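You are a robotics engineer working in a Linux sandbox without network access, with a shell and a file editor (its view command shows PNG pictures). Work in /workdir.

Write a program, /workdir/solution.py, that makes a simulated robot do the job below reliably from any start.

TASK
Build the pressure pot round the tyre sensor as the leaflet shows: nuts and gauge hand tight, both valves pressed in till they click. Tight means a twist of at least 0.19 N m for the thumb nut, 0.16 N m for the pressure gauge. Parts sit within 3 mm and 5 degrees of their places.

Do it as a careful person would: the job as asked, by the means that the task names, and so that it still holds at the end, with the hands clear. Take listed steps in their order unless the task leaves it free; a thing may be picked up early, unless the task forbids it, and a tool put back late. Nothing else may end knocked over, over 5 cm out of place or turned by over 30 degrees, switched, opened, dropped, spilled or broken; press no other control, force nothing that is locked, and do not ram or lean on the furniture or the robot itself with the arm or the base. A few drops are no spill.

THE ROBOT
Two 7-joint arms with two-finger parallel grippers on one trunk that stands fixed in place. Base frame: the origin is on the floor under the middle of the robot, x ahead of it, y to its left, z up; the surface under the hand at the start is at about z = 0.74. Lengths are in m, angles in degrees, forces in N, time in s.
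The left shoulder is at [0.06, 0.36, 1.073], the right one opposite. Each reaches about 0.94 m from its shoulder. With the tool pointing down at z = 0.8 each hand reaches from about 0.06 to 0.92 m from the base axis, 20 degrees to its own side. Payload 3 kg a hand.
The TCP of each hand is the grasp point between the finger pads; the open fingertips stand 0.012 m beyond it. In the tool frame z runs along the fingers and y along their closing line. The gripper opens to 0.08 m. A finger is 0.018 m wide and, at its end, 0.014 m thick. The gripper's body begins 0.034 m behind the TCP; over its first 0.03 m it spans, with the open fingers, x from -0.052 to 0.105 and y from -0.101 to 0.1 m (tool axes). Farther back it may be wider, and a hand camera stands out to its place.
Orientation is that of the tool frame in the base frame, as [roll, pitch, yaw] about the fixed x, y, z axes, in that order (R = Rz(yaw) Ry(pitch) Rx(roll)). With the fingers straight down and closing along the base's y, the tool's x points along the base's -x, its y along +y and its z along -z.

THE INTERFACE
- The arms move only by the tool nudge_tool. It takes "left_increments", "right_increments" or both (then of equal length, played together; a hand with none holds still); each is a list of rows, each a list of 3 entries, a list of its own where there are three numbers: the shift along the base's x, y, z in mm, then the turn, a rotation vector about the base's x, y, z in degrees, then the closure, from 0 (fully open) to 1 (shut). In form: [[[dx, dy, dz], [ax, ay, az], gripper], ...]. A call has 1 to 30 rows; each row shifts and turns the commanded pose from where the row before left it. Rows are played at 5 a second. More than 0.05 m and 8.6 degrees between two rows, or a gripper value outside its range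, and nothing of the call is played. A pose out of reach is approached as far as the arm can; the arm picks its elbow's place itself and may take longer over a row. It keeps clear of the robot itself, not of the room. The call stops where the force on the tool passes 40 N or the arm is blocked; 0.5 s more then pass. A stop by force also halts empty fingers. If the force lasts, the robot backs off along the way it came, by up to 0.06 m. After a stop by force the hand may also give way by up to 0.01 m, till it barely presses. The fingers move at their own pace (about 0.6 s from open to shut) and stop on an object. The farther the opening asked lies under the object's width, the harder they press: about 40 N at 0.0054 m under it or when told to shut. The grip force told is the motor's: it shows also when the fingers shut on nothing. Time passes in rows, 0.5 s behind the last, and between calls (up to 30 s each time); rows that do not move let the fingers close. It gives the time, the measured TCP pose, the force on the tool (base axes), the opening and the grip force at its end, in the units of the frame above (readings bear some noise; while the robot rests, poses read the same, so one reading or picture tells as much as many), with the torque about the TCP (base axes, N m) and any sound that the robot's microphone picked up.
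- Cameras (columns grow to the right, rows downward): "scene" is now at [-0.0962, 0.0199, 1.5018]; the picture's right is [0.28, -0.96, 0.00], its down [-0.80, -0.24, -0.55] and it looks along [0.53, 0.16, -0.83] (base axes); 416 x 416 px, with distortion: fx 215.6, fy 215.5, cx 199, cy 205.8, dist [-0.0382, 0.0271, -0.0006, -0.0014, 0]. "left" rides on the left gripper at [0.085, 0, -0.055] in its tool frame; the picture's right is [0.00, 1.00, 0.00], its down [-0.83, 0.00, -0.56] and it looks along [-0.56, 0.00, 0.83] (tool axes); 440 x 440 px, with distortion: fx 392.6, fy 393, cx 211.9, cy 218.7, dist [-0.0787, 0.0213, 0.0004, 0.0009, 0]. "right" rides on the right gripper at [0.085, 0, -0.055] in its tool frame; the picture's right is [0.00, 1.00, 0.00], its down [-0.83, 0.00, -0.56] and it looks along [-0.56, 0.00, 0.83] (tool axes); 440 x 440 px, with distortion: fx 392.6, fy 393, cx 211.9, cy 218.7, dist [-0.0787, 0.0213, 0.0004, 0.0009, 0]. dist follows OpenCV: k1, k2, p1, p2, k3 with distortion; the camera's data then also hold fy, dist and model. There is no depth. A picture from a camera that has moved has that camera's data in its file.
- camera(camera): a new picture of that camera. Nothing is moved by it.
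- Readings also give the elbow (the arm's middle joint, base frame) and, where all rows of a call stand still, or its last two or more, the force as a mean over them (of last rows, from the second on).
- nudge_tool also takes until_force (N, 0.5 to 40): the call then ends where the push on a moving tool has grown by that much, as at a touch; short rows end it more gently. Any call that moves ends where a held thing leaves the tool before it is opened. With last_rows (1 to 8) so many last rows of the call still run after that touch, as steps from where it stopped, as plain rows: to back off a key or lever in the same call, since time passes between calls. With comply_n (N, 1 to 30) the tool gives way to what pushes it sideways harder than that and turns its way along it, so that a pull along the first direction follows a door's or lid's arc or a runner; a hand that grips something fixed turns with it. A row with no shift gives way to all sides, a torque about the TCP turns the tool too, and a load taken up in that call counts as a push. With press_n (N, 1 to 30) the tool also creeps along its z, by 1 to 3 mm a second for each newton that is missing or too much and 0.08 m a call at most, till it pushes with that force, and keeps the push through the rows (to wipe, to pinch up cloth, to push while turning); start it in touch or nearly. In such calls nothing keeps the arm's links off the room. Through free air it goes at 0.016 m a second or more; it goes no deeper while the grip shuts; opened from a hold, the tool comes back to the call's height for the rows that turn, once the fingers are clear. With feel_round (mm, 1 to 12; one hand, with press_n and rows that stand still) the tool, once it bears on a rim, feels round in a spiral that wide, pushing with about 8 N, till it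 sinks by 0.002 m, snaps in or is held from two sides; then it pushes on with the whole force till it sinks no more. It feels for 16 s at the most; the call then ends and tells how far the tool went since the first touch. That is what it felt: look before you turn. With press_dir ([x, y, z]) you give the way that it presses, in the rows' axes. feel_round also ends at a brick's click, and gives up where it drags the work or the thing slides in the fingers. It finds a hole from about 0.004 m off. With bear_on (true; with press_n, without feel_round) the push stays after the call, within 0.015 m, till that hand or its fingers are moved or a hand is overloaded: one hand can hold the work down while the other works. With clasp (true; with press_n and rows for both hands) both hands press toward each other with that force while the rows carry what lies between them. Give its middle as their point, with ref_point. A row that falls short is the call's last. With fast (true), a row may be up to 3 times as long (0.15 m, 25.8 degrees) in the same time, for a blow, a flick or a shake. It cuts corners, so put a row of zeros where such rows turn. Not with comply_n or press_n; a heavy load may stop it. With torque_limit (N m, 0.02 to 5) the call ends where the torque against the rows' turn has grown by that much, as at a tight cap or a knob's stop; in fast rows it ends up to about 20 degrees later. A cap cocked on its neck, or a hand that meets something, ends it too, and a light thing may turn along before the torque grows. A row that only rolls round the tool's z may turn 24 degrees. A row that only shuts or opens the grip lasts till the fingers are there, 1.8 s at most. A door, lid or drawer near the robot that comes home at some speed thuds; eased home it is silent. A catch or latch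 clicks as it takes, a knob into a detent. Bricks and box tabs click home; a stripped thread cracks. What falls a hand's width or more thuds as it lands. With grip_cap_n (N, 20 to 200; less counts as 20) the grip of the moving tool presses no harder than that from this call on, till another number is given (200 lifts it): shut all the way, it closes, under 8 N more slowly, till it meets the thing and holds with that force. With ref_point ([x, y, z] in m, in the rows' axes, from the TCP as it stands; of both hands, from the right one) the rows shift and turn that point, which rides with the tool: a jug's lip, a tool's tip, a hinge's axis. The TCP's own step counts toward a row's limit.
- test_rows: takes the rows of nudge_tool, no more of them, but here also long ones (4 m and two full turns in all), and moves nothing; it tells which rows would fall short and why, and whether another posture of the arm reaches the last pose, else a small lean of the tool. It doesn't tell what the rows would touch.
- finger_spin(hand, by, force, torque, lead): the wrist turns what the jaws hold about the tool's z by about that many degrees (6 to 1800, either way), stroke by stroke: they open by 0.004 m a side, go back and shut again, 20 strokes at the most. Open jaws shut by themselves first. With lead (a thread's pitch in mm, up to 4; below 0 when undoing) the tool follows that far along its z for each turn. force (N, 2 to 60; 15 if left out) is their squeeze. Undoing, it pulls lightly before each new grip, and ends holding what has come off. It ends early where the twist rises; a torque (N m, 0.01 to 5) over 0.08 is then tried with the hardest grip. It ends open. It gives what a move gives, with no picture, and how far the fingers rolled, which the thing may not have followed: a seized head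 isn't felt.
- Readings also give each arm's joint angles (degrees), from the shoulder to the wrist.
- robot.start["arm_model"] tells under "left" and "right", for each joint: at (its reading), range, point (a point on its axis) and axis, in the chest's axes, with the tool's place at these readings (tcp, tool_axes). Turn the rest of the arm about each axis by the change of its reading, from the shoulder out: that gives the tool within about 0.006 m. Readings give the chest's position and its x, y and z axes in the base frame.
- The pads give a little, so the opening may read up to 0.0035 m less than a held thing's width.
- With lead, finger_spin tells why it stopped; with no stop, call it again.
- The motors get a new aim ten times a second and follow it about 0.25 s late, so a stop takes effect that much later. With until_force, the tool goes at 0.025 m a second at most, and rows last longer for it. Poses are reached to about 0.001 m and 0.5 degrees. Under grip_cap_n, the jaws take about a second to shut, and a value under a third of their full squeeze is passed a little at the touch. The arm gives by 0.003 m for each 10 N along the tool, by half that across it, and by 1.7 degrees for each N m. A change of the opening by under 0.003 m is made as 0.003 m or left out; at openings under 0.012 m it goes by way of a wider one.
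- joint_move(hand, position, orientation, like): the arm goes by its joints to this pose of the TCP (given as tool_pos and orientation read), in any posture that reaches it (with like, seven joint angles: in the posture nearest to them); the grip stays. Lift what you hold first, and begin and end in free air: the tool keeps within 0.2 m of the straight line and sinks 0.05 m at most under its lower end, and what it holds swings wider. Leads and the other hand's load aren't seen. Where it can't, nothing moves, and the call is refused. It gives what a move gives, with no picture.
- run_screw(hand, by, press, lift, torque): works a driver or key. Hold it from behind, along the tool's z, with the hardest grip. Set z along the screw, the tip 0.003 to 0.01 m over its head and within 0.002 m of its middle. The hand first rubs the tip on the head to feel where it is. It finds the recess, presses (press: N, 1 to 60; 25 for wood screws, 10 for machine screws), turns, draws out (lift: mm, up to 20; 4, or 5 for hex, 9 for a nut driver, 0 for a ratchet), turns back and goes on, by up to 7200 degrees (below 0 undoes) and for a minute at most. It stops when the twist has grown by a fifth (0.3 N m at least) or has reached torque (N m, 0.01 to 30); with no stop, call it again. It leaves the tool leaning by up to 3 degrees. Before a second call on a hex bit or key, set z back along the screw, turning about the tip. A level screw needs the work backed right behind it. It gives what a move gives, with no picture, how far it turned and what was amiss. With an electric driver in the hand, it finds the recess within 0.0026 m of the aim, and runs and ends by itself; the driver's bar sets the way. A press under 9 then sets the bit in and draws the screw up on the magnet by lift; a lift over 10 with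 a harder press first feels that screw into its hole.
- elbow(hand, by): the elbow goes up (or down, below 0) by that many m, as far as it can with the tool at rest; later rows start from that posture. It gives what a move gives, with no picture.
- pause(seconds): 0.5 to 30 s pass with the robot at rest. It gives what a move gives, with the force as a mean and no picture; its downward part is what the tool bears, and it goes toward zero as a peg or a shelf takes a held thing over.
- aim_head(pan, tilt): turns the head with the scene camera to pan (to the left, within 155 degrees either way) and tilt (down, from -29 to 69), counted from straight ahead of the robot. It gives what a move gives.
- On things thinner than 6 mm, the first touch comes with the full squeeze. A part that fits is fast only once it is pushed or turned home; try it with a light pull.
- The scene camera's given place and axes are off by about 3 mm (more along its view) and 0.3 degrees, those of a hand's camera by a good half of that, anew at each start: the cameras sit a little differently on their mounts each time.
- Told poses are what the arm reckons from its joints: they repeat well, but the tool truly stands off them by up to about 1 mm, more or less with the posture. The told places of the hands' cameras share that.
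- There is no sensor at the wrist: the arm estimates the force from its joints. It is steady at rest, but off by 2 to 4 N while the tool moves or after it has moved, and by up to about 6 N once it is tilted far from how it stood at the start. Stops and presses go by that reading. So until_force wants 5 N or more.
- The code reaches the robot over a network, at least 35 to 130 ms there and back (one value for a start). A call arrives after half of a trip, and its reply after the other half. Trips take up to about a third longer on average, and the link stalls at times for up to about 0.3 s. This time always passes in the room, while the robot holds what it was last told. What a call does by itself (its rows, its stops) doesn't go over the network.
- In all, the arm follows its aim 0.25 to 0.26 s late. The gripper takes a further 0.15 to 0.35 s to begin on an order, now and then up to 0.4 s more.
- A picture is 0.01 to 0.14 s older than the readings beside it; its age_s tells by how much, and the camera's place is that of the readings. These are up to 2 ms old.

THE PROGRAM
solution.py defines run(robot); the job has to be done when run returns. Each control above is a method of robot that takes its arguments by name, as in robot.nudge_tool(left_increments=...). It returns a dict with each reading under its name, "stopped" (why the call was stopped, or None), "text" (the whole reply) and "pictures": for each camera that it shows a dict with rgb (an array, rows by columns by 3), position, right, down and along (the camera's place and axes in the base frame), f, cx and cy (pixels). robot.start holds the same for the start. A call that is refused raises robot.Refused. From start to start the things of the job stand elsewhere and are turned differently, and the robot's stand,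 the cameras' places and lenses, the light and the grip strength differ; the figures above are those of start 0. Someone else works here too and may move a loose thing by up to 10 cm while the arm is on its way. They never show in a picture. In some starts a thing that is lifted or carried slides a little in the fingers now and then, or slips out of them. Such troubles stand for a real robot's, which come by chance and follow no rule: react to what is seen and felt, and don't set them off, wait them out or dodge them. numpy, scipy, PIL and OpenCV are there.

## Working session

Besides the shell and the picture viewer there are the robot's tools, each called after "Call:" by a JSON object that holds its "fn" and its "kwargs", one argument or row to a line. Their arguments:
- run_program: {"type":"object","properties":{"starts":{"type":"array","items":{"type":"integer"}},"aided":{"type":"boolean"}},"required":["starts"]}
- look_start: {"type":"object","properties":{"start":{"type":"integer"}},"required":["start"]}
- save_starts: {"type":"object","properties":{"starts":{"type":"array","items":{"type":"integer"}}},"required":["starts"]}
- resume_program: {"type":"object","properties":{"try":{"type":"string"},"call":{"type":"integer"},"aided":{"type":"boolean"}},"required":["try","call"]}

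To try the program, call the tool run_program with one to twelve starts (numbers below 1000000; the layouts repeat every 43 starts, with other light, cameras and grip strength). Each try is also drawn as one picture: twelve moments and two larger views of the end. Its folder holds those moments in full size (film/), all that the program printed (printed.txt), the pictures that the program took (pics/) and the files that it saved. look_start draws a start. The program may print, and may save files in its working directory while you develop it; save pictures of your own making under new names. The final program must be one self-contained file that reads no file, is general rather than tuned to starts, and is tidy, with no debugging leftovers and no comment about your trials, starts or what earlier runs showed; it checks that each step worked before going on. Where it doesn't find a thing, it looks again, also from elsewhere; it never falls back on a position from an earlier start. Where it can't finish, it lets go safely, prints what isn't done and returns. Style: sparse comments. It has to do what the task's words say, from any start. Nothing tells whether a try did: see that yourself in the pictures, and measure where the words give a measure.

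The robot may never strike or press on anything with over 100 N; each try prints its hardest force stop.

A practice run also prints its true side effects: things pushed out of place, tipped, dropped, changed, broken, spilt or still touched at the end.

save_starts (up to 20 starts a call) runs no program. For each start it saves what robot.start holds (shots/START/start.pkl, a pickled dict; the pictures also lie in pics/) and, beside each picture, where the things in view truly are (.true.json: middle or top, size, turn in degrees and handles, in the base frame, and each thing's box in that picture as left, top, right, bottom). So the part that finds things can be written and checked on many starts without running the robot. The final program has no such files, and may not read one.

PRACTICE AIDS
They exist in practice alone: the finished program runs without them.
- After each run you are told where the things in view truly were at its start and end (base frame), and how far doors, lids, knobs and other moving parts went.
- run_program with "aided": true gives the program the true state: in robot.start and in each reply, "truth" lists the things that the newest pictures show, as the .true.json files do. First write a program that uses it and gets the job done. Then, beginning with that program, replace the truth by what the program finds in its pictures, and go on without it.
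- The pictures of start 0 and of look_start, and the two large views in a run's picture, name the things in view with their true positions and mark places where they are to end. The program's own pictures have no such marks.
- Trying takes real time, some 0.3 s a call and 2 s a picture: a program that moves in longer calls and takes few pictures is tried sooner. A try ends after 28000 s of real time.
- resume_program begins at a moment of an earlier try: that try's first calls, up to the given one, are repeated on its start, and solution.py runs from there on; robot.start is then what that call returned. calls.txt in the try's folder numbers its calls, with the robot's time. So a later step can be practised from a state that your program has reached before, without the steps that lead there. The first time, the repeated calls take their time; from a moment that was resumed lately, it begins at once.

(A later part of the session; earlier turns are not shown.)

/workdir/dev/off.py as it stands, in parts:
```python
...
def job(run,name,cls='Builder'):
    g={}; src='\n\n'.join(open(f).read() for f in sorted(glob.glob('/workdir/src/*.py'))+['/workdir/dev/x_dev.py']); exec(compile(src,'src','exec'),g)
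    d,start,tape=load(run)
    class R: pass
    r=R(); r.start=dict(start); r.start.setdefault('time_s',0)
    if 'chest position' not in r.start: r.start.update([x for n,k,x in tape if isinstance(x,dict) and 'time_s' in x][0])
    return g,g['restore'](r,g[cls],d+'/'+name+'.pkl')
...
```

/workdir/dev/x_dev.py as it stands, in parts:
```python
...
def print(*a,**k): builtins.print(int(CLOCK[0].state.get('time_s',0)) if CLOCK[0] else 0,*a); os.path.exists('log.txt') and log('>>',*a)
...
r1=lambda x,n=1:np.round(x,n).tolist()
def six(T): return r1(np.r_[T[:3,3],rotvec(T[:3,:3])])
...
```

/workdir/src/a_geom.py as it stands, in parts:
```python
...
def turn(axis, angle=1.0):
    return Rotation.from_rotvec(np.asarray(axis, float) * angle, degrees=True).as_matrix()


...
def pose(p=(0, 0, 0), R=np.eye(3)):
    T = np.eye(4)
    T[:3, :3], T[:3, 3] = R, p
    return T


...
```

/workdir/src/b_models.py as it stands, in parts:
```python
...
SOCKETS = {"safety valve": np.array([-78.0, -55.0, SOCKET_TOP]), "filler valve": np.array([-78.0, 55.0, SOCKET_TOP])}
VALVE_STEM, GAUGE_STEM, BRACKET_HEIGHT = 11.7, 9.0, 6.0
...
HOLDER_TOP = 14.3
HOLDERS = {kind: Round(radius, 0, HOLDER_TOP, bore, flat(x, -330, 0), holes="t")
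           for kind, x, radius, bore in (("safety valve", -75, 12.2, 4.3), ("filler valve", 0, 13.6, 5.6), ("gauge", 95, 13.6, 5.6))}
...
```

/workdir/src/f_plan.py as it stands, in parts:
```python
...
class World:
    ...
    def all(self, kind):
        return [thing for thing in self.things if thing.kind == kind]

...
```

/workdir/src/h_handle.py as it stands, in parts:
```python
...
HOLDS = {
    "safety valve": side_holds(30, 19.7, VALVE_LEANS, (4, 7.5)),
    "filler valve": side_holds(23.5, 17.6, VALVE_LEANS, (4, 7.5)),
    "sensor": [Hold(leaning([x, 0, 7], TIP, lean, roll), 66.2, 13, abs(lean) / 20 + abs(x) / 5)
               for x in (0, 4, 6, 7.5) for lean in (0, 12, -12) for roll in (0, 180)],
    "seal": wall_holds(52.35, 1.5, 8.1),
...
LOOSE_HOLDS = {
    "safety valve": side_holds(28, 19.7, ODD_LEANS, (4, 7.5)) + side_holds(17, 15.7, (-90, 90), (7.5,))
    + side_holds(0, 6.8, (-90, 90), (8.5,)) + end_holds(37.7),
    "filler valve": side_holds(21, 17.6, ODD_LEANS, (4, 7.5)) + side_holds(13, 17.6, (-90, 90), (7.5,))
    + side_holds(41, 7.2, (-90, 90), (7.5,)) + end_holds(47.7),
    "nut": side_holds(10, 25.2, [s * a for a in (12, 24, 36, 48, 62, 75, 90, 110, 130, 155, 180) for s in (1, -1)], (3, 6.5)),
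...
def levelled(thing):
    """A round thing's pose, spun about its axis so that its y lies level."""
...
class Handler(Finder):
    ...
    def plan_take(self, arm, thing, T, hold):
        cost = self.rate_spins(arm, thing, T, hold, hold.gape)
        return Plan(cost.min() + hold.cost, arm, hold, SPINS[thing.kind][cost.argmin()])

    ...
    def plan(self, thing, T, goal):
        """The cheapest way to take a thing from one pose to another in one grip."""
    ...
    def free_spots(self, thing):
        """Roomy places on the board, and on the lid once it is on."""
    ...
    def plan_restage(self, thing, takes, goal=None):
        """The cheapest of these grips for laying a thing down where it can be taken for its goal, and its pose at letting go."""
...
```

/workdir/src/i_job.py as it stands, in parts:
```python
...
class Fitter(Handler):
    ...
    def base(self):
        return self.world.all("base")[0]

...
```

```bash
cd /workdir; cat src/e_arm.py src/f_plan.py
```

```text
LET_GO = "left the tool"
STRETCHED = 28.0


class Trouble(Exception):
    """A step did not go as it should."""


class Unreachable(Trouble):
    """No posture does what is wanted."""


class Refusal(Trouble):
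    """The robot did not take a call."""


class Slipped(Trouble):
    """What a hand held has left it."""


class Chain:
    """The kinematics of one arm, for many postures at once."""

    def __init__(self, model, chest):
        self.at = np.array(model["at"], float)
        self.low, self.high = np.array(model["range"], float).T
        self.points = apply(chest, 1000 * np.array(model["point"]))
        self.axes = unit(np.array(model["axis"]) @ chest[:3, :3].T)
        self.tool = chest @ pose(1000 * np.array(model["tcp"]), np.array(model["tool_axes"]).T)

    def forward(self, q):
        R, p = np.tile(np.eye(3), (len(q), 1, 1)), np.zeros((len(q), 3))
        points, axes = [], []
        for k in range(7):
            points.append(R @ self.points[k] + p)
            axes.append(R @ self.axes[k])
            R = R @ turn(np.outer(q[:, k] - self.at[k], self.axes[k]))
            p = points[-1] - R @ self.points[k]
        return R @ self.tool[:3, :3], R @ self.tool[:3, 3] + p, np.stack(points, 1), np.stack(axes, 1)

    def solve(self, poses, seed, rounds):
        """Joint angles for the poses with the last joint left unbounded, and how far each falls short."""
        q = np.array(np.broadcast_to(seed, (len(poses), 7)), float)
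        for _ in range(rounds + 1):
            R, p, points, axes = self.forward(q)
            error = np.c_[(poses[:, :3, 3] - p) / 300, np.radians(rotvec(poses[:, :3, :3] @ R.transpose(0, 2, 1)))]
            J = np.concatenate([np.cross(axes, p[:, None] - points) / 300, axes], 2)
            step = (J @ np.linalg.solve(J.transpose(0, 2, 1) @ J + 2e-3 * np.eye(6), error[..., None]))[..., 0]
            q += np.degrees(step * np.minimum(1, 0.3 / (abs(step).max(1, keepdims=True) + 1e-9)))
            q[:, :6] = np.clip(q[:, :6], self.low[:6], self.high[:6])
        return q, 300 * np.linalg.norm(error, axis=1)

    def postures(self, poses):
        """Joint angles near the rest posture, whatever the roll about the tool."""
        upright = np.array([pose(T[:3, 3], swing(self.tool[:3, 2], T[:3, 2]) @ self.tool[:3, :3]) for T in poses])
        keys, first, back = np.unique(upright.round(2).reshape(-1, 16), axis=0, return_index=True, return_inverse=True)
        q, short = self.solve(upright[first], self.at, 30)
        q, short = q[back.ravel()], short[back.ravel()]
        R, _, _, axes = self.forward(q)
        middle = (self.low[6] + self.high[6]) / 2
        q[:, 6] = middle + wrap(q[:, 6] + (rotvec(poses[:, :3, :3] @ R.transpose(0, 2, 1)) * axes[:, 6]).sum(1) - middle)
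        return q, short

    def strain(self, q, short):
        """Nought for an easy posture, growing towards the joints' limits, the stretched arm and the elbow swung over."""
        room = np.minimum(q - self.low, self.high - q)
        cost = (np.clip(1 - room / 35, 0, None) ** 2).sum(1) * 4 + np.clip((60 - q[:, 3]) / 20, 0, None) ** 2
        cost += np.clip((abs(q[:, 2]) - 90) / 30, 0, None) ** 2
        return np.where((short < 1) & (room.min(1) > 4) & (q[:, 3] > STRETCHED + 5), cost, np.inf)

    def roll_room(self, q):
        """How far the wrist can still roll in the sense of screwing in, and against it."""
        room = self.high[6] - q[6], q[6] - self.low[6]
        return room if self.axes[6] @ self.tool[:3, 2] > 0 else room[::-1]


def between(A, B, stride=40.0, twist=None):
    """Poses from A to B, one a row, rolling by the given twist about the tool."""
    lean = rotvec(swing(A[:3, 2], B[:3, 2]))
    if twist is None:
        twist = yaw_of((turn(lean) @ A[:3, :3]).T @ B[:3, 0])
    shift = B[:3, 3] - A[:3, 3]
    n = int(max(np.linalg.norm(shift) / stride, np.hypot(np.linalg.norm(lean), twist) / 8.2)) + 1
    return [pose(A[:3, 3] + k / n * shift, turn(lean, k / n) @ A[:3, :3] @ turn(Z, twist * k / n)) for k in range(1, n + 1)]


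def ahead(T, d):
    return shifted(T, d * T[:3, 2])


def raised(T, height):
    return shifted(T, Z * max(0, height - T[2, 3]))


class Link:
    """The robot and its latest readings."""

    def __init__(self, robot):
        self.robot, self.state, self.sounds = robot, robot.start, []

    def call(self, name, **arguments):
        try:
            reply = getattr(self.robot, name)(**arguments)
        except self.robot.Refused as refusal:
            raise Refusal(f"{name} was refused: {refusal}") from None
        if "time_s" in reply:
            self.state = reply
        if reply.get("heard"):
            self.sounds.append(str(reply["heard"]))
            log("heard", reply["heard"])  #D
        return reply


class Arm:
    def __init__(self, link, name):
        self.link, self.name = link, name
        self.side = 1 if name == "left" else -1
        state = link.state
        chest = pose(1000 * np.array(state["chest position"]), np.array(state["chest axes"]).T)
        self.chain = Chain(state["arm_model"][name], chest)
        self.aim, self.closure = self.tool, 0.0
        self.mount, self.tint = MOUNT, None
        self.held, self.hold, self.grasp = None, None, None

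    def reading(self, what):
        return np.array(self.link.state[f"{self.name}_{what}"], float)

    @property
    def tool(self):
        return pose(1000 * self.reading("tool_pos"), Rotation.from_euler("xyz", self.reading("orientation"), degrees=True).as_matrix())

    @property
    def joints(self):
        return self.reading("joint angles")

    @property
    def opening(self):
        return 1000 * float(self.reading("grip_width"))

    def rows(self, poses):
        return [[(B[:3, 3] - A[:3, 3]).tolist(), rotvec(B[:3, :3] @ A[:3, :3].T).tolist(), self.closure]
                for A, B in zip([self.aim, *poses], poses)]

    def play(self, poses, **options):
        for k in range(0, len(poses), 30):
            chunk = poses[k:k + 30]
            reply = self.link.call("nudge_tool", **{self.name + "_increments": self.rows(chunk)}, **options)
            self.aim = self.tool if reply["stopped"] or "press_n" in options else chunk[-1]
            if self.held and LET_GO in (reply["stopped"] or ""):
                raise Slipped(f"the {self.held.kind} slipped out of the fingers")
            if reply["stopped"]:
                break
        return reply

    def follow(self, poses):
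        """Go through the poses in free air."""
        goal = poses[-1]
        for _ in range(3):
            reply = self.play(poses)
            miss = inv(goal) @ self.tool
            if not reply["stopped"] and np.linalg.norm(miss[:3, 3]) < 3.5 and np.linalg.norm(rotvec(miss[:3, :3])) < 2:
                return
            log("short", six(miss), reply["stopped"])  #D
            self.aim = self.tool
            if np.linalg.norm(miss[:3, 3]) > 15 or reply["stopped"] and LET_GO not in reply["stopped"]:
                break
            poses = between(self.aim, goal, 5)
        raise Trouble(f"the {self.name} hand did not get there: {reply['stopped']}")

    def line(self, T, stride=20.0):
        self.follow(between(self.aim, T, stride))

    def trim(self, T, within=0.35, tries=4):
        """Take out what the arm's friction leaves between the tool and the pose."""
        for _ in range(tries):
            now = self.tool
            error = T[:3, 3] - now[:3, 3]
            if np.linalg.norm(error) < within:
                break
            self.play([pose(self.aim[:3, 3] + 0.7 * error, T[:3, :3])])

    def guarded(self, T, force, stride=4.0):
        """Move until something pushes back; tells whether it did."""
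        return bool(self.play(between(self.aim, T, stride), until_force=force)["stopped"])

    def feel_in(self, width=3, force=8):
        self.play([self.aim], press_n=force, feel_round=width, press_dir=[0, 0, -1])
        log("feel", news(self.link.state))  #D

    def grip(self, opening, **options):
        self.closure = float(np.clip(1 - opening / 80, 0, 1))
        return self.play([self.aim], **options)

    def picture(self):
        return View(self.link.call("camera", camera=self.name)["pictures"][self.name], self)

    def track(self, poses, q=None):
        """The joint angles with which the arm would follow these poses, or None if it cannot."""
        chain, path = self.chain, [self.joints if q is None else q]
        least = min(2, min(chain.roll_room(path[0])) - 4)
        for T in poses:
            seed = path[-1].copy()
            seed[3] = max(seed[3], STRETCHED + 4)
            q, short = chain.solve(T[None], seed, 3)
            if short[0] > 6 or q[0, 3] < STRETCHED or min(chain.roll_room(q[0])) < least:
                return None
            path.append(q[0])

    def easiest(self, T):
        return self.chain.postures(T[None])[0][0]

    def raise_elbow(self):
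        easy, real = self.chain.forward(np.array([self.easiest(self.aim), self.joints]))[2][:, 3, 2]
        if easy - real > 25:
            self.link.call("elbow", hand=self.name, by=float(easy - real) / 1000)
            log("elbow", r1(easy - real), r1(self.joints, 0), r1(self.easiest(self.aim), 0), six(inv(self.aim) @ self.tool))  #D
            self.aim = self.tool

    def jump(self, T):
        """Go by the joints to the easiest posture for a pose."""
        self.link.call("joint_move", hand=self.name, position=(T[:3, 3] / 1000).tolist(), like=self.easiest(T).tolist(),
                       orientation=Rotation.from_matrix(T[:3, :3]).as_euler("xyz", degrees=True).tolist())
        log("jump", r1(self.joints, 0), r1(self.easiest(T), 0), six(inv(T) @ self.tool), news(self.link.state))  #D
        self.aim = self.tool
STANDOFF = 45.0


class Thing:
    def __init__(self, kind, T):
        self.kind, self.T, self.shape = kind, T, SHAPES[kind]
        self.views, self.seat = [], None

    @property
    def body(self):
        return self.shape, self.T

    @property
    def centre(self):
        return apply(self.T, MIDDLES[self.kind])


class World:
    """What is known to stand on the table."""

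    def __init__(self):
        self.board, self.leaflet, self.brink, self.things = None, None, None, []

    def bodies(self, skip=()):
        fixed = [(shape, T) for shape, T in ((BOARD, self.board), (LEAFLET, self.leaflet)) if T is not None]
        return fixed + [thing.body for thing in self.things if thing not in skip]

    def all(self, kind):
        return [thing for thing in self.things if thing.kind == kind]

    def showing(self, skip=()):
        """The bodies whose colours could be taken for a part's."""
        return [(LEAFLET, self.leaflet), (FLOOR, self.brink)] + [thing.body for thing in self.things if thing not in skip]

    def ground(self, P):
        """The height of the broad surface under each point."""
        level = np.where((abs(apply(inv(self.board), P)[..., :2]) < [165, 400]).all(-1), BOARD_Z, TABLE_Z)
        for thing in self.things:
            if thing.kind == "base" or thing.kind == "lid" and thing.seat is not None:
                for piece in thing.shape[:3:2] if thing.kind == "base" else thing.shape[:1]:
                    top = apply(thing.T, piece.corners)[:, 2].max()
                    over = distance(P * [1, 1, 0] + (top - 1) * Z, [([piece], thing.T)]) < 0
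                    level = np.where(over, np.maximum(level, top), level)
        return level

    def clearance(self, shape, poses, skip=(), enough=30.0):
        """For each pose, how far the shape keeps from everything."""
        poses = np.asarray(poses)
        own = shell(shape, 14)
        points = own @ poses[:, :3, :3].transpose(0, 2, 1) + poses[:, None, :3, 3]
        out = np.minimum(points[..., 2].min(1) - TABLE_Z, enough)
        broad = [(BOARD[:1], self.board), (LEAFLET, self.leaflet)]
        out = np.minimum(out, distance(points, [body for body in broad if body[1] is not None]).min(1))
        small = [thing.body for thing in self.things if thing not in skip]
        if self.board is not None:
            small.append((BOARD[1:], self.board))
        if not small:
            return out
        cloud = np.vstack([apply(T, cached_shell(pieces)) for pieces, T in small])
        cloud = cloud[cloud[:, 2] > points[..., 2].min() - enough]
        low, high = own.min(0) - enough, own.max(0) + enough
        for k, T in enumerate(poses):
            if out[k] > 0:
                near = apply(inv(T), cloud[cloud[:, 2] > points[k, :, 2].min() - enough])
                near = near[((near > low) & (near < high)).all(1)]
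                out[k] = min(out[k], distance(near, [(shape, np.eye(4))]).min(initial=enough))
        return out


SHELLS = {}


def cached_shell(pieces):
    for piece in pieces:
        if piece not in SHELLS:
            SHELLS[piece] = shell([piece], 5)
    return np.vstack([SHELLS[piece] for piece in pieces])


def crowding(room, least, ample):
    return np.where(room < least, np.inf, 4 * np.clip((ample - room) / (ample - least), 0, None) ** 2)


class Mover:
    """Takes the hands from place to place, clear of the world and of each other."""

    def __init__(self, robot):
        self.link = Link(robot)
        self.arms = [Arm(self.link, name) for name in ("right", "left")]
        self.world = World()

    def other(self, arm):
        return self.arms[arm is self.arms[0]]

    def limb_room(self, arm, q):
        """For each posture, how far the middle of the wrist and the forearm keeps from everything, the other arm's foot included."""
        points = arm.chain.forward(q)[2]
        forearm = points[:, 4, None] + np.linspace(0, 0.6, 4)[:, None] * (points[:, 3] - points[:, 4])[:, None]
        foot = np.linalg.norm((forearm - self.other(arm).chain.points[0])[..., :2], axis=-1) - 175
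        return np.minimum.reduce([distance(forearm, self.world.bodies()), forearm[..., 2] - TABLE_Z, foot]).min(1)

    def strain(self, arm, poses):
        q, short = arm.chain.postures(poses)
        return np.where(self.limb_room(arm, q) > 85, arm.chain.strain(q, short), np.inf)

    def rate(self, arm, poses, opening, skip=(), rise=0.0):
        """The cost of bringing the hand to each pose along its fingers, and of lifting it from there."""
        stands = [poses] + [np.array([ahead(T, -d) for T in poses]) for d in (STANDOFF / 3, STANDOFF)]
        if rise:
            stands.append(np.array([shifted(T, rise * Z) for T in poses]))
        cost = np.where(poses[:, 2, 2] < 0.05, 0.0, np.inf)
        for stand in stands:
            for shape, least, ample in ((fingers(opening), 0.4, 3.0), (PALM, 2.5, 14)):
                live = np.flatnonzero(np.isfinite(cost))
                if len(live):
                    cost[live] = np.maximum(cost[live], crowding(self.world.clearance(shape, stand[live], skip, ample), least, ample))
        live = np.flatnonzero(np.isfinite(cost))
        if len(live):
            cost[live] += np.max([self.strain(arm, stand[live]) for stand in (stands[0], *stands[2:])], 0)
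        return cost

    def outline(self, arm):
        return PALM + fingers(arm.opening) + (placed(arm.held.shape, arm.hold) if arm.held else [])

    def routes(self, start, goal):
        twist = yaw_of((swing(start[:3, 2], goal[:3, 2]) @ start[:3, :3]).T @ goal[:3, 0])
        for height in (0, 860, 900, 950, 1010, 1080):
            if 0 < height < min(start[2, 3], goal[2, 3]) + 10:
                continue
            up, over = (raised(T, height) for T in (start, goal))
            for roll in (twist, twist - np.copysign(360, twist)):
                yield ((between(start, up, 30) if height > start[2, 3] else []) + between(up, over, twist=roll)
                       + (between(over, goal, 25) if height > goal[2, 3] else []))

    def find_route(self, arm, start, q, goal):
        """Poses that lead to the goal clear of everything and leave the arm in an easy posture, or None."""
        shape, skip = self.outline(arm), [arm.held]
        ends = self.world.clearance(shape, [start, goal], skip)
        easy = arm.chain.forward(arm.easiest(goal)[None])[2][0]
        for route in self.routes(start, goal):
            along = np.array([T[:3, 3] for T in route])
            need = np.minimum.reduce([np.full(len(route), 20.0)] + [
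                end - 1 + 0.15 * np.linalg.norm(along - T[:3, 3], axis=1) for end, T in zip(ends, (start, goal))])
            path = arm.track(route, q) if (self.world.clearance(shape, route, skip) >= need).all() else None
            if path is not None:
                room, last = self.limb_room(arm, path), arm.chain.forward(path[-1:])[2][0]
                if room.min() > min(75, room[0] - 5) and np.linalg.norm(last[4] - easy[4]) < 45 and last[3, 2] > easy[3, 2] - 70:
                    return route
        return None

    def travel(self, arm, goal, alone=True):
        if alone:
            self.park(self.other(arm))
        arm.raise_elbow()
        steep = angle(goal[:3, 2], -Z) > 40 and angle(goal[:3, 2], arm.aim[:3, 2]) > 25
        route = None if steep else self.find_route(arm, arm.aim, arm.joints, goal)
        if route:
            arm.follow(route)
        else:
            self.swing_over(arm, goal)

    def swing_over(self, arm, goal):
        """Reach the goal by way of the joints, high above the table."""
        rises = [between(arm.aim, shifted(raised(arm.aim, height), -back * X), 30) for height in (1060, 1010) for back in (0, 60, -60, 140)]
        rise = next((poses for poses in rises if arm.track(poses) is not None and self.lifts_clear(arm, poses)), None)
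        if rise is None:
            raise Unreachable(f"the {arm.name} hand cannot be lifted from there")
        arm.follow(rise)
        for height, back in itertools.product((1060, 1010), (60, 0, 120, -60)):
            over = shifted(raised(goal, height), -back * X)
            if np.isfinite(self.strain(arm, over[None])[0]) and self.swings_clear(arm, arm.easiest(over)):
                if self.find_route(arm, over, arm.easiest(over), goal):
                    with contextlib.suppress(Refusal):
                        arm.jump(over)
                        route = self.find_route(arm, arm.aim, arm.joints, goal)
                        if route:
                            return arm.follow(route)
        raise Unreachable(f"the {arm.name} hand finds no way there")

    def lifts_clear(self, arm, poses):
        room = self.world.clearance(self.outline(arm), [arm.aim, *poses], [arm.held])
        return room.min() >= min(room[0] - 1, 15)

    def swings_clear(self, arm, q):
        R, p = arm.chain.forward(np.linspace(arm.joints, q, 16))[:2]
        return self.world.clearance(self.outline(arm), [pose(*stand) for stand in zip(p, R)], [arm.held], 40).min() >= 40

    def park(self, arm):
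        rest = pose((360, 440 * arm.side, 1080), DOWN)
        if np.linalg.norm(arm.aim[:3, 3] - rest[:3, 3]) > 20:
            self.travel(arm, rest, alone=False)

    def viewpoints(self, arm, target, reach, unlike=(), skip=()):
        """Tool poses that centre the target in the picture, and their costs."""
        poses = []
        for yaw in range(-180, 180, 30):
            for pitch in (34, 22, 10, -5):
                R = turn(Z, yaw) @ turn(Y, pitch) @ DOWN
                poses.append(pose(target - R @ (MOUNT[:3, 3] + reach * MOUNT[:3, 2]), R))
        poses = np.array(poses)
        cost = self.strain(arm, poses)
        live = np.flatnonzero(np.isfinite(cost))
        if len(live):
            cost[live] += crowding(self.world.clearance(self.outline(arm), poses[live], [arm.held]), 15, 30)
        others = self.world.bodies([*skip, arm.held])
        for k in np.flatnonzero(np.isfinite(cost)):
            sight = poses[k, :3, :3] @ MOUNT[:3, 2]
            cost[k] += angle(sight, -Z) / 20 + np.linalg.norm(rotvec(poses[k, :3, :3] @ arm.aim[:3, :3].T)) / 90
            cost[k] += sum(max(0, 38 - angle(sight, target - view.eye)) / 3 for view in unlike)
            cost[k] += 6 * hidden(target + np.array([[8, 0, 5], [-8, 0, 5], [0, 8, 5], [0, -8, 5]]), target - reach * sight, others, 0).mean()
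        return poses, cost

    def look(self, target, reach, arm=None, unlike=(), skip=()):
        """Take a picture of the place with the hand that is best suited."""
        options = []
        for hand in [arm] if arm else [a for a in self.arms if not a.held]:
            for farther, penalty in ((0, 0), (70, 2.5)):
                poses, cost = self.viewpoints(hand, target, reach + farther, unlike, skip)
                away = np.linalg.norm(hand.aim[:2, 3] - target[:2]) / 250 - hand.side * target[1] / 300
                options.append((cost.min() + penalty + away, hand, poses[cost.argmin()]))
                if cost.min() < 4:
                    break
        cost, hand, goal = min(options, key=lambda option: option[0])
        if not np.isfinite(cost):
            raise Unreachable("there is no way to look at that place")
        self.travel(hand, goal)
        return hand.picture()
```

```bash
cd /workdir; cat src/g_find.py dev/x_dev.py dev/x_end.py dev/x_part.py dev/off.py /tmp/t5.py
```

```text
# The parts in the order in which they are told apart, and how many there are.
COUNTS = {"base": 1, "seal": 2, "tube": 1, "lid": 1, "gauge": 1, "sensor": 1, "safety valve": 1, "filler valve": 1,
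          "washer": 3, "nut": 3}
LEAST_EDGES = dict.fromkeys(COUNTS, 0.42) | {"tube": 0.3}
NEAR_SWEEP = [(-90, -370), (70, -370), (70, -140), (-90, -140), (-90, 90), (70, 90), (70, 310), (-90, 310)]
FAR_SWEEP = [(-150, 440), (120, 460), (170, 200), (-170, 200), (-170, -30), (170, -30), (170, -260), (-170, -260),
             (-150, -480), (120, -480)]


class Gone(Trouble):
    """A thing is not where it was last seen."""


class Finder(Mover):
    """Keeps the picture of the world true."""

    def survey(self):
        world = self.world
        for arm in self.arms:
            self.park(arm)
        for pan, tilt in ((8, 50), (0, 58), (22, 45), (-10, 45)):
            self.link.call("aim_head", pan=pan, tilt=tilt)
            world.board, world.leaflet, score = find_furniture(View(self.link.call("camera", camera="scene")["pictures"]["scene"]))
            if score > 0.4:
                break
        else:
            raise Trouble("the parts board and the leaflet were not found")
        views = self.sweep(NEAR_SWEEP)
        for arm in self.arms:
            self.calibrate(arm, [view for view in views if view.arm is arm])
        board = refine_board(views, world.board)
        world.leaflet = refine_leaflet(views, board @ inv(world.board) @ world.leaflet)
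        world.board, world.brink = board, find_brink(views, board)
        if not self.take_stock(views):
            self.take_stock(views + self.sweep(FAR_SWEEP))

    def sweep(self, places):
        views = []
        for x, y in places:
            try:
                views.append(self.look(apply(self.world.board, [x, y, 0]), 330, self.arms[y > 0]))
            except Unreachable:
                continue
        return views

    def calibrate(self, arm, views):
        mount, share = max((find_mount(view) for view in views), key=lambda found: found[1], default=(None, 0))
        if share < 0.6:
            raise Trouble(f"the {arm.name} camera does not show its fingers")
        arm.mount, arm.tint = mount, np.median([board_tint(view, self.world.board) for view in views], 0)
        for view in views:
            view.camera = view.tool @ mount

    def take_stock(self, views):
        """Look for the parts that have not been found yet; tells whether none is missing."""
        world = self.world
        for kind, count in COUNTS.items():
            wanted = count - len(world.all(kind))
            if wanted:
                least = 0.62 if kind in ("washer", "gauge") else 0.4
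                world.things += [Thing(kind, T) for score, T in search(kind, views, world, count=wanted) if score > least]
        return len(world.things) == sum(COUNTS.values())

    def loose(self, kind):
        for _ in range(3):
            for thing in self.world.all(kind):
                if thing.seat is None:
                    return thing
            self.take_stock(self.sweep(NEAR_SWEEP + FAR_SWEEP))
        raise Trouble(f"no {kind} was found")

    def two_views(self, thing, arm=None):
        reach = 135 + 0.9 * RADII[thing.kind]
        first = self.look(thing.centre, reach, arm, skip=[thing])
        return [first, self.look(thing.centre, reach, first.arm, [first], [thing])]

    def measure(self, thing, arm=None):
        """Fix a thing's pose from close by, going after it if it has been moved."""
        for attempt in range(4):
            views = self.two_views(thing, arm)
            T, colour, edges = locate(thing.kind, views, thing.T, self.world, [thing], 25)
            log("measure", thing.kind, r1(colour, 2), r1(edges, 2), six(T))  #D
            if edges > LEAST_EDGES[thing.kind] and (colour > 0.45 or edges > 0.55 and (colour > 0.3 or thing.kind in SHINY)):
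                thing.T, thing.views = self.bedded(T) if thing.kind == "washer" else T, views
                log("versus", versus(thing))  #D
                return
            self.find_again(thing, attempt)
            arm = None
        raise Trouble(f"the {thing.kind} could not be made out")

    def bedded(self, T):
        """A washer's pose, raised to the peg or the surface under it."""
        pegs = [peg[2] for peg in apply(self.world.board, PEGS) if gap(peg, T[:3, 3]) < 5 and T[2, 3] > peg[2] - 4.5]
        return raised(T, pegs[0] - 0.3 if pegs else self.world.ground(T[:3, 3]))

    def find_again(self, thing, effort=0):
        place = np.array([*thing.centre[:2], BOARD_Z])
        for step in range(min(effort, 2), 3):
            views = self.sweep((NEAR_SWEEP, NEAR_SWEEP + FAR_SWEEP)[step - 1]) if step else [self.look(place, 350, skip=[thing])]
            found = search(thing.kind, views, self.world, [thing])
            if found and found[0][0] > (0.5 if step < 2 else 0.4):
                thing.T, thing.views = found[0][1], []
                return
        raise Trouble(f"the {thing.kind} is nowhere to be seen")

    def confirm(self, thing, view):
        """Check with a newer view that a measured thing has not stirred, and sharpen its pose."""
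        free, covers = vacant(view, thing.kind, self.world, [thing]), self.world.bodies([thing])
        score, there = Window(view, thing.kind, thing.centre, free, 6).best(thing.T)
        edges = refit(thing.kind, thing.T, [view], [0.7] * 6, covers, (3, 2, 1.2, 0.8))[1]
        log("confirm", r1(score, 2), r1(gap(there[:3, 3], thing.T[:3, 3])), r1(edges, 2))  #D
        if edges < (0.33 if thing.kind == "washer" else 0.45) and (score < 0.4 or gap(there[:3, 3], thing.T[:3, 3]) > 3.5):
            raise Gone(f"the {thing.kind} has been moved")
        tilt = min(TILTS.get(thing.kind, 0.3), 3)
        thing.views = thing.views + [view]
        T, _ = refit(thing.kind, thing.T, thing.views, [1, 1, 1, tilt, tilt, 2], covers, (2, 1.2, 0.8))
        thing.T = self.bedded(T) if thing.kind == "washer" else T
import pickle,time,os,json
TRUTH=[None]; CLOCK=[None]; CAP=[1700,3300]
import builtins
def log(*a):
    if os.environ.get('OFFLINE') or not os.path.exists('solution.py') or os.getcwd()=='/workdir': return builtins.print(*a)
    with open('log.txt','a') as f: builtins.print('%4d'%(CLOCK[0].state.get('time_s',0) if CLOCK[0] else 0),*a,file=f)
def print(*a,**k): builtins.print(int(CLOCK[0].state.get('time_s',0)) if CLOCK[0] else 0,*a); os.path.exists('log.txt') and log('>>',*a)
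KNOWN=('time_s','left_','right_','left j','right j','chest','head pan')
def news(r): return ' | '.join(l for l in r['text'].split('\n') if not l.startswith(KNOWN))
def keep(job,name):
    name='k%02d_%s'%(getattr(job,'step',0),name)
    while os.path.exists(name+'.pkl'): name+='+'
    w=job.world; out={'arm_model':job.model,'world':(w.board,w.leaflet,w.brink),'things':[{k:v for k,v in vars(t).items() if k not in('shape','views')} for t in w.things],
      'step':getattr(job,'step',0),'time':job.link.state['time_s'],'calls':job.link.robot.n,
      'arms':[(a.mount,a.tint,a.aim,a.closure,a.held and a.held.kind,a.hold,a.grasp and vars(a.grasp)) for a in job.arms]}
    pickle.dump(out,open(name+'.pkl','wb'))
def restore(robot,cls,f):
    d=pickle.load(open(f,'rb')); robot.start.setdefault('arm_model',d['arm_model']); robot.n=d.get('calls',0)
    if 'time_s' not in robot.start: robot.start=dict(robot.pause(seconds=.5),arm_model=d['arm_model'])
    job=cls(robot); job.model=d['arm_model']; w=job.world; w.board,w.leaflet,w.brink=d['world']; job.step=d.get('step',0); CLOCK[0]=job.link
    for v in d['things']: t=Thing(v['kind'],v['T']); v.pop('shape',0); vars(t).update(v); w.things.append(t)
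    for a,(m,tint,aim,c,held,hold,g) in zip(job.arms,d['arms']):
        a.mount,a.tint,a.aim,a.closure,a.hold=m,tint,aim,c,hold; a.aim=aim if np.linalg.norm(aim[:3,3]-a.tool[:3,3])<2 else (print('REPLAY OFF',a.name,six(inv(aim)@a.tool)),a.tool)[1]; a.held=held and Thing(held,np.eye(4))
        if g: a.grasp=Hold(None,0,0); vars(a.grasp).update(g)
    return job
def fresh(robot,cls):
    j=cls(robot); j.model=robot.start['arm_model']; CLOCK[0]=j.link; return j
r1=lambda x,n=1:np.round(x,n).tolist()
def six(T): return r1(np.r_[T[:3,3],rotvec(T[:3,:3])])
def snap(name,view,bodies,half=None):
    im=cv2.resize(np.clip(view.rgb[...,::-1]*120/np.median(view.rgb),0,255).astype(np.uint8),None,fx=2,fy=2,interpolation=cv2.INTER_CUBIC)
    view=copy.copy(view); view.covers=view.covers[:1]
    for k,(shape,T) in enumerate(bodies):
        for u in Trace(view,shape,T,3,[b for j,b in enumerate(bodies) if j!=k],4).uv: cv2.circle(im,tuple(np.round((u*2+.5)*8).astype(int)),6,(0,255,0),-1,cv2.LINE_AA,3)
    cv2.imwrite(name+'.jpg',im,[cv2.IMWRITE_JPEG_QUALITY,88])
class Tape:
    def __init__(s,robot): s.r=robot; s.start=robot.start; s.Refused=robot.Refused; s.tape=[]; s.n=0
    def __getattr__(s,name):
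        def f(**k):
            s.n+=1
            if s.n>CAP[0] or CLOCK[0] and CLOCK[0].state.get('time_s',0)>CAP[1]: raise SystemError('CAP')
            try: r=getattr(s.r,name)(**k)
            except s.Refused as e: s.tape.append((name,k,str(e))); raise
            s.tape.append((name,k,r)); TRUTH[0]=r.get('truth') or TRUTH[0]; return r
        return f
def taped(fn):
    def run(robot):
        t=Tape(robot)
        if getattr(robot,'offline',0)==1: return fn(t)
        try: fn(t)
        except Exception as e:
            import traceback; print('CRASH',repr(e),' < '.join('%s:%d'%(f.name,f.lineno) for f in traceback.extract_tb(e.__traceback__)[::-1][:6]))
        finally:
            pickle.dump((t.start,t.tape[:400]),open('tape.pkl','wb'))
            for k in range(400,len(t.tape),400): pickle.dump(t.tape[k:k+400],open('tape%d.pkl'%(k//400),'wb'))
    return run
def where(e):
    import traceback; return ' < '.join(f.name for f in traceback.extract_tb(e.__traceback__)[::-1][:5])
def begin(j): j.model=j.link.state['arm_model']; CLOCK[0]=j.link
def epilogue(j): pass

NAMES={'base':'pot base','seal':'rubber seal','tube':'pot tube','lid':'pot lid','gauge':'pressure gauge','sensor':'sealed tyre sensor','safety valve':'safety valve','filler valve':'filler valve','washer':'thick washer','nut':'thumb nut'}
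def true_of(thing):
    T=TRUTH[0]; T=T.get('things',T) if isinstance(T,dict) else T
    return min((t for t in T or [] if t['name']==NAMES[thing.kind]),key=lambda t:np.linalg.norm(np.array(t['centre'])*1e3-thing.centre),default=None)
def versus(thing):
    try:
        t=true_of(thing)
        return '' if not t else 'TRUE d=%s tilt %s/%d yaw %s z %s'%(r1(thing.centre-1e3*np.array(t['centre'])),t['tilt'],angle(thing.T[:3,2],Z),t['yaw'],t['centre'][2])
    except Exception as e: return repr(e)
run=taped(run)
_steps=Builder.steps
Builder.steps=lambda j:_steps(j)[:3]
def epilogue(j): keep(j,'end')
CAP[:]=[700,900]
"offline job from a kept state, with the current sources"
from replay import *
import glob
def job(run,name,cls='Builder'):
    g={}; src='\n\n'.join(open(f).read() for f in sorted(glob.glob('/workdir/src/*.py'))+['/workdir/dev/x_dev.py']); exec(compile(src,'src','exec'),g)
    d,start,tape=load(run)
    class R: pass
    r=R(); r.start=dict(start); r.start.setdefault('time_s',0)
    if 'chest position' not in r.start: r.start.update([x for n,k,x in tape if isinstance(x,dict) and 'time_s' in x][0])
    return g,g['restore'](r,g[cls],d+'/'+name+'.pkl')
def views(g,j,run,*ts):
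    "the hand views of a run nearest to these times"
    d,start,tape=load(run); st=start; out=[]
    for n,a,r in tape:
        if isinstance(r,str): continue
        if 'time_s' in r: st=r
        if n=='camera' and a['camera']!='scene': out.append((st,a['camera'],r['pictures'][a['camera']]))
    if not ts: return [o[0]['time_s'] for o in out]
    V=[]
    for t in ts:
        st,h,p=min(out,key=lambda o:abs(o[0]['time_s']-t)); j.link.state=st; V.append(g['View'](p,j.arms[h=='left']))
    return V
import sys; sys.path.insert(0,'/workdir/dev')
from off import *
g,j=job('038_start31','k01_step'); globals().update(g)
for t in j.world.things: print(t.kind,six(t.T))
print(six(j.world.leaflet))
v=j.world.all('filler valve')[0]; v.T=pose([575.2, 7.4, 758.6],turn(np.array([-70.1, 69.4, 69.4])))
for h in HOLDS[v.kind]+LOOSE_HOLDS[v.kind]:
    P=np.array([v.T@pose(R=R)@h.tool for R in SPINS[v.kind]]); P=P[(P[:,2,2]<.05)&(abs(P[:,2,1])<.1)]
    if len(P) and h.gape-h.width>7: print(six(h.tool),h.width,r1(P[:,2,2],2),'fing',r1(j.world.clearance(fingers(h.gape),P,[v])),'palm',r1(j.world.clearance(PALM,P,[v])),[r1(j.strain(a,P)) for a in j.arms])
```

```bash
cd /workdir; cat > /tmp/t6.py <<'EOF'
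import sys,time; sys.path.insert(0,'/workdir/dev')
from off import *
g,j=job('038_start31','k01_step'); globals().update(g)
v=j.world.all('filler valve')[0]; v.T=pose([575.2, 7.4, 758.6],turn(np.array([-70.1, 69.4, 69.4])))
v.T=levelled(v)
goal=j.base.T@pose(SOCKETS['filler valve']-VALVE_STEM*Z)
holds=HOLDS[v.kind]+LOOSE_HOLDS[v.kind]
takes=[j.plan_take(a,v,v.T,h) for h in holds for a in j.arms]
print(sorted([(round(t.cost,1),t.arm.name,six(t.hold.tool)) for t in takes if np.isfinite(t.cost)])[:10])
up=j.world.board @ HOLDERS[v.kind].at @ pose((HOLDER_TOP - VALVE_STEM) * Z)
print('upright->goal',j.plan(v,up,goal).cost, six(goal))
print([r1(s) for s in j.free_spots(v)])
t=time.time(); p,f=j.plan_restage(v,takes,goal); print(p.cost,time.time()-t)
t=time.time(); p,f=j.plan_restage(v,takes,None); print(p.cost,time.time()-t)
for t in j.world.things: print(t.kind,six(t.T))
EOF
OFFLINE=1 python3 /tmp/t6.py; grep -n "restage\|TROUBLE\|>>\|measure" runs/038_start31/log.txt | tail -40
```

```text
0 REPLAY OFF right [462.0, -201.5, -253.8, -0.0, -0.0, 90.0]
0 REPLAY OFF left [-209.2, -172.0, 28.7, -0.0, 0.1, -0.0]
0 [(np.float64(2.9), 'left', [-8.0, 0.0, 23.8, -69.3, 69.3, -69.3]), (np.float64(2.9), 'left', [-8.0, 0.0, 23.8, 69.3, 69.3, 69.3]), (np.float64(2.9), 'left', [7.5, 0.0, 13.0, -0.0, -90.0, -0.0]), (np.float64(2.9), 'right', [-8.0, 0.0, 23.8, -69.3, 69.3, -69.3]), (np.float64(2.9), 'right', [-8.0, 0.0, 23.8, 69.3, 69.3, 69.3]), (np.float64(2.9), 'right', [-7.5, 0.0, 13.0, 0.0, 90.0, 0.0]), (np.float64(3.0), 'left', [7.5, 0.0, 23.5, -0.0, -90.0, -0.0]), (np.float64(3.0), 'right', [-7.5, 0.0, 21.0, 0.0, 90.0, 0.0]), (np.float64(3.5), 'left', [-10.5, 0.0, 23.8, -69.3, 69.3, -69.3]), (np.float64(3.5), 'right', [-10.5, 0.0, 23.8, -69.3, 69.3, -69.3])]
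0 upright->goal 1.4518042592440625 [479.1, 135.2, 768.7, -0.2, -0.3, -93.2]
0 [[589.2, 63.6, 751.0], [389.5, -86.8, 751.0], [388.7, 288.2, 751.0]]
0 inf 49.713327169418335
0 3.8913298640507663 0.07916498184204102
0 base [419.8, 60.3, 750.8, -0.2, -0.3, -93.2]
0 seal [447.9, 418.3, 758.7, 0.0, 0.0, 0.0]
0 seal [599.5, 418.6, 758.7, 0.0, 0.0, 0.0]
0 tube [619.9, 196.6, 751.0, 0.0, 0.0, 0.0]
0 lid [594.5, -99.4, 758.8, 0.0, 0.0, 0.0]
0 gauge [609.9, -239.4, 754.0, 0.0, 0.0, 0.0]
0 sensor [491.8, 267.7, 750.9, -0.0, -0.0, -162.0]
0 filler valve [575.2, 7.4, 758.6, -70.1, 69.4, 69.4]
0 washer [479.6, -60.0, 759.0, 0.0, 0.0, 0.0]
0 washer [479.7, -114.8, 759.0, 0.0, 0.0, 0.0]
0 washer [479.8, -169.6, 759.0, 0.0, 0.0, 0.0]
0 nut [469.3, -299.0, 755.6, -15.6, 35.2, 0.0]
0 nut [379.4, -181.4, 757.4, 40.5, -29.5, 0.0]
0 nut [341.6, -261.8, 750.7, -4.2, -73.8, 0.0]
0 safety valve [369.3, 141.4, 768.6, -0.3, 0.1, 56.8]
2:  46 measure base 0.85 0.75 [417.2, 60.2, 750.1, -0.4, -0.0, -93.2]
5:  57 measure safety valve 0.86 0.6 [544.3, -256.6, 757.0, 22.1, -79.9, -1.5]
7:  57 restage inf 10.6 [544.3, -256.6, 757.0, 111.5, 14.2, -126.4]
10: 128 measure safety valve 0.84 0.65 [372.8, 275.1, 757.4, -45.7, 72.7, -4.0]
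20: 170 feel the left tool went since the first touch: [-0.0021, -0.0011, -0.002] | stopped in row 1 (left hand): it sank and bears again, or is held from two sides; the commanded pose is now the measured one
23: 177 feel the left tool went since the first touch: [0.0001, -0.0011, -0.0005] | stopped in row 1 (left hand): it sank and bears again, or is held from two sides; the commanded pose is now the measured one
26: 177 >> safety valve: the safety valve does not go into its socket
27: 177 TROUBLE put_valve < see_through
35: 206 feel the left tool went since the first touch: [0.001, 0.0052, -0.0096] | stopped in row 1 (left hand): it sank and bears again, or is held from two sides; the commanded pose is now the measured one
40: 218 >> safety valve: the safety valve does not stand in its socket
41: 218 TROUBLE press_home < see_through
43: 229 measure safety valve 0.81 0.66 [382.4, 167.9, 756.3, -84.5, 5.0, -0.7]
53: 266 feel the left tool went since the first touch: [-0.0008, 0.001, -0.0067] | stopped in row 1 (left hand): it sank and bears again, or is held from two sides; the commanded pose is now the measured one
62: 303 measure filler valve 0.89 0.61 [575.2, 7.4, 758.6, -90.5, 2.1, 2.9]
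64: 303 restage inf inf [575.2, 7.4, 758.6, -70.1, 69.4, 69.4]
65: 303 >> filler valve: there is no way to grip the filler valve
66: 303 TROUBLE fetch < bring < put_valve < see_through
67: 345 >> filler valve: the right hand cannot be lifted from there
68: 345 TROUBLE swing_over < travel < look < two_views < check_base
69: 347 >> filler valve: the right hand cannot be lifted from there
70: 347 TROUBLE swing_over < travel < look < two_views < check_base
73: 379 measure filler valve 0.87 0.63 [575.1, 7.6, 758.9, -90.2, 7.6, 8.3]
75: 379 restage inf inf [575.1, 7.6, 758.9, -69.9, 69.3, 69.5]
76: 379 >> filler valve: there is no way to grip the filler valve
77: 379 TROUBLE fetch < bring < put_valve < see_through
78: 421 >> filler valve: the right hand cannot be lifted from there
79: 421 TROUBLE swing_over < travel < look < two_views < check_base
80: 423 >> filler valve: the right hand cannot be lifted from there
81: 423 TROUBLE swing_over < travel < look < two_views < check_base
82: 423 >> Stopped: the filler valve could not be fitted.
83: 428 >> Not done: filler valve, sensor.
```

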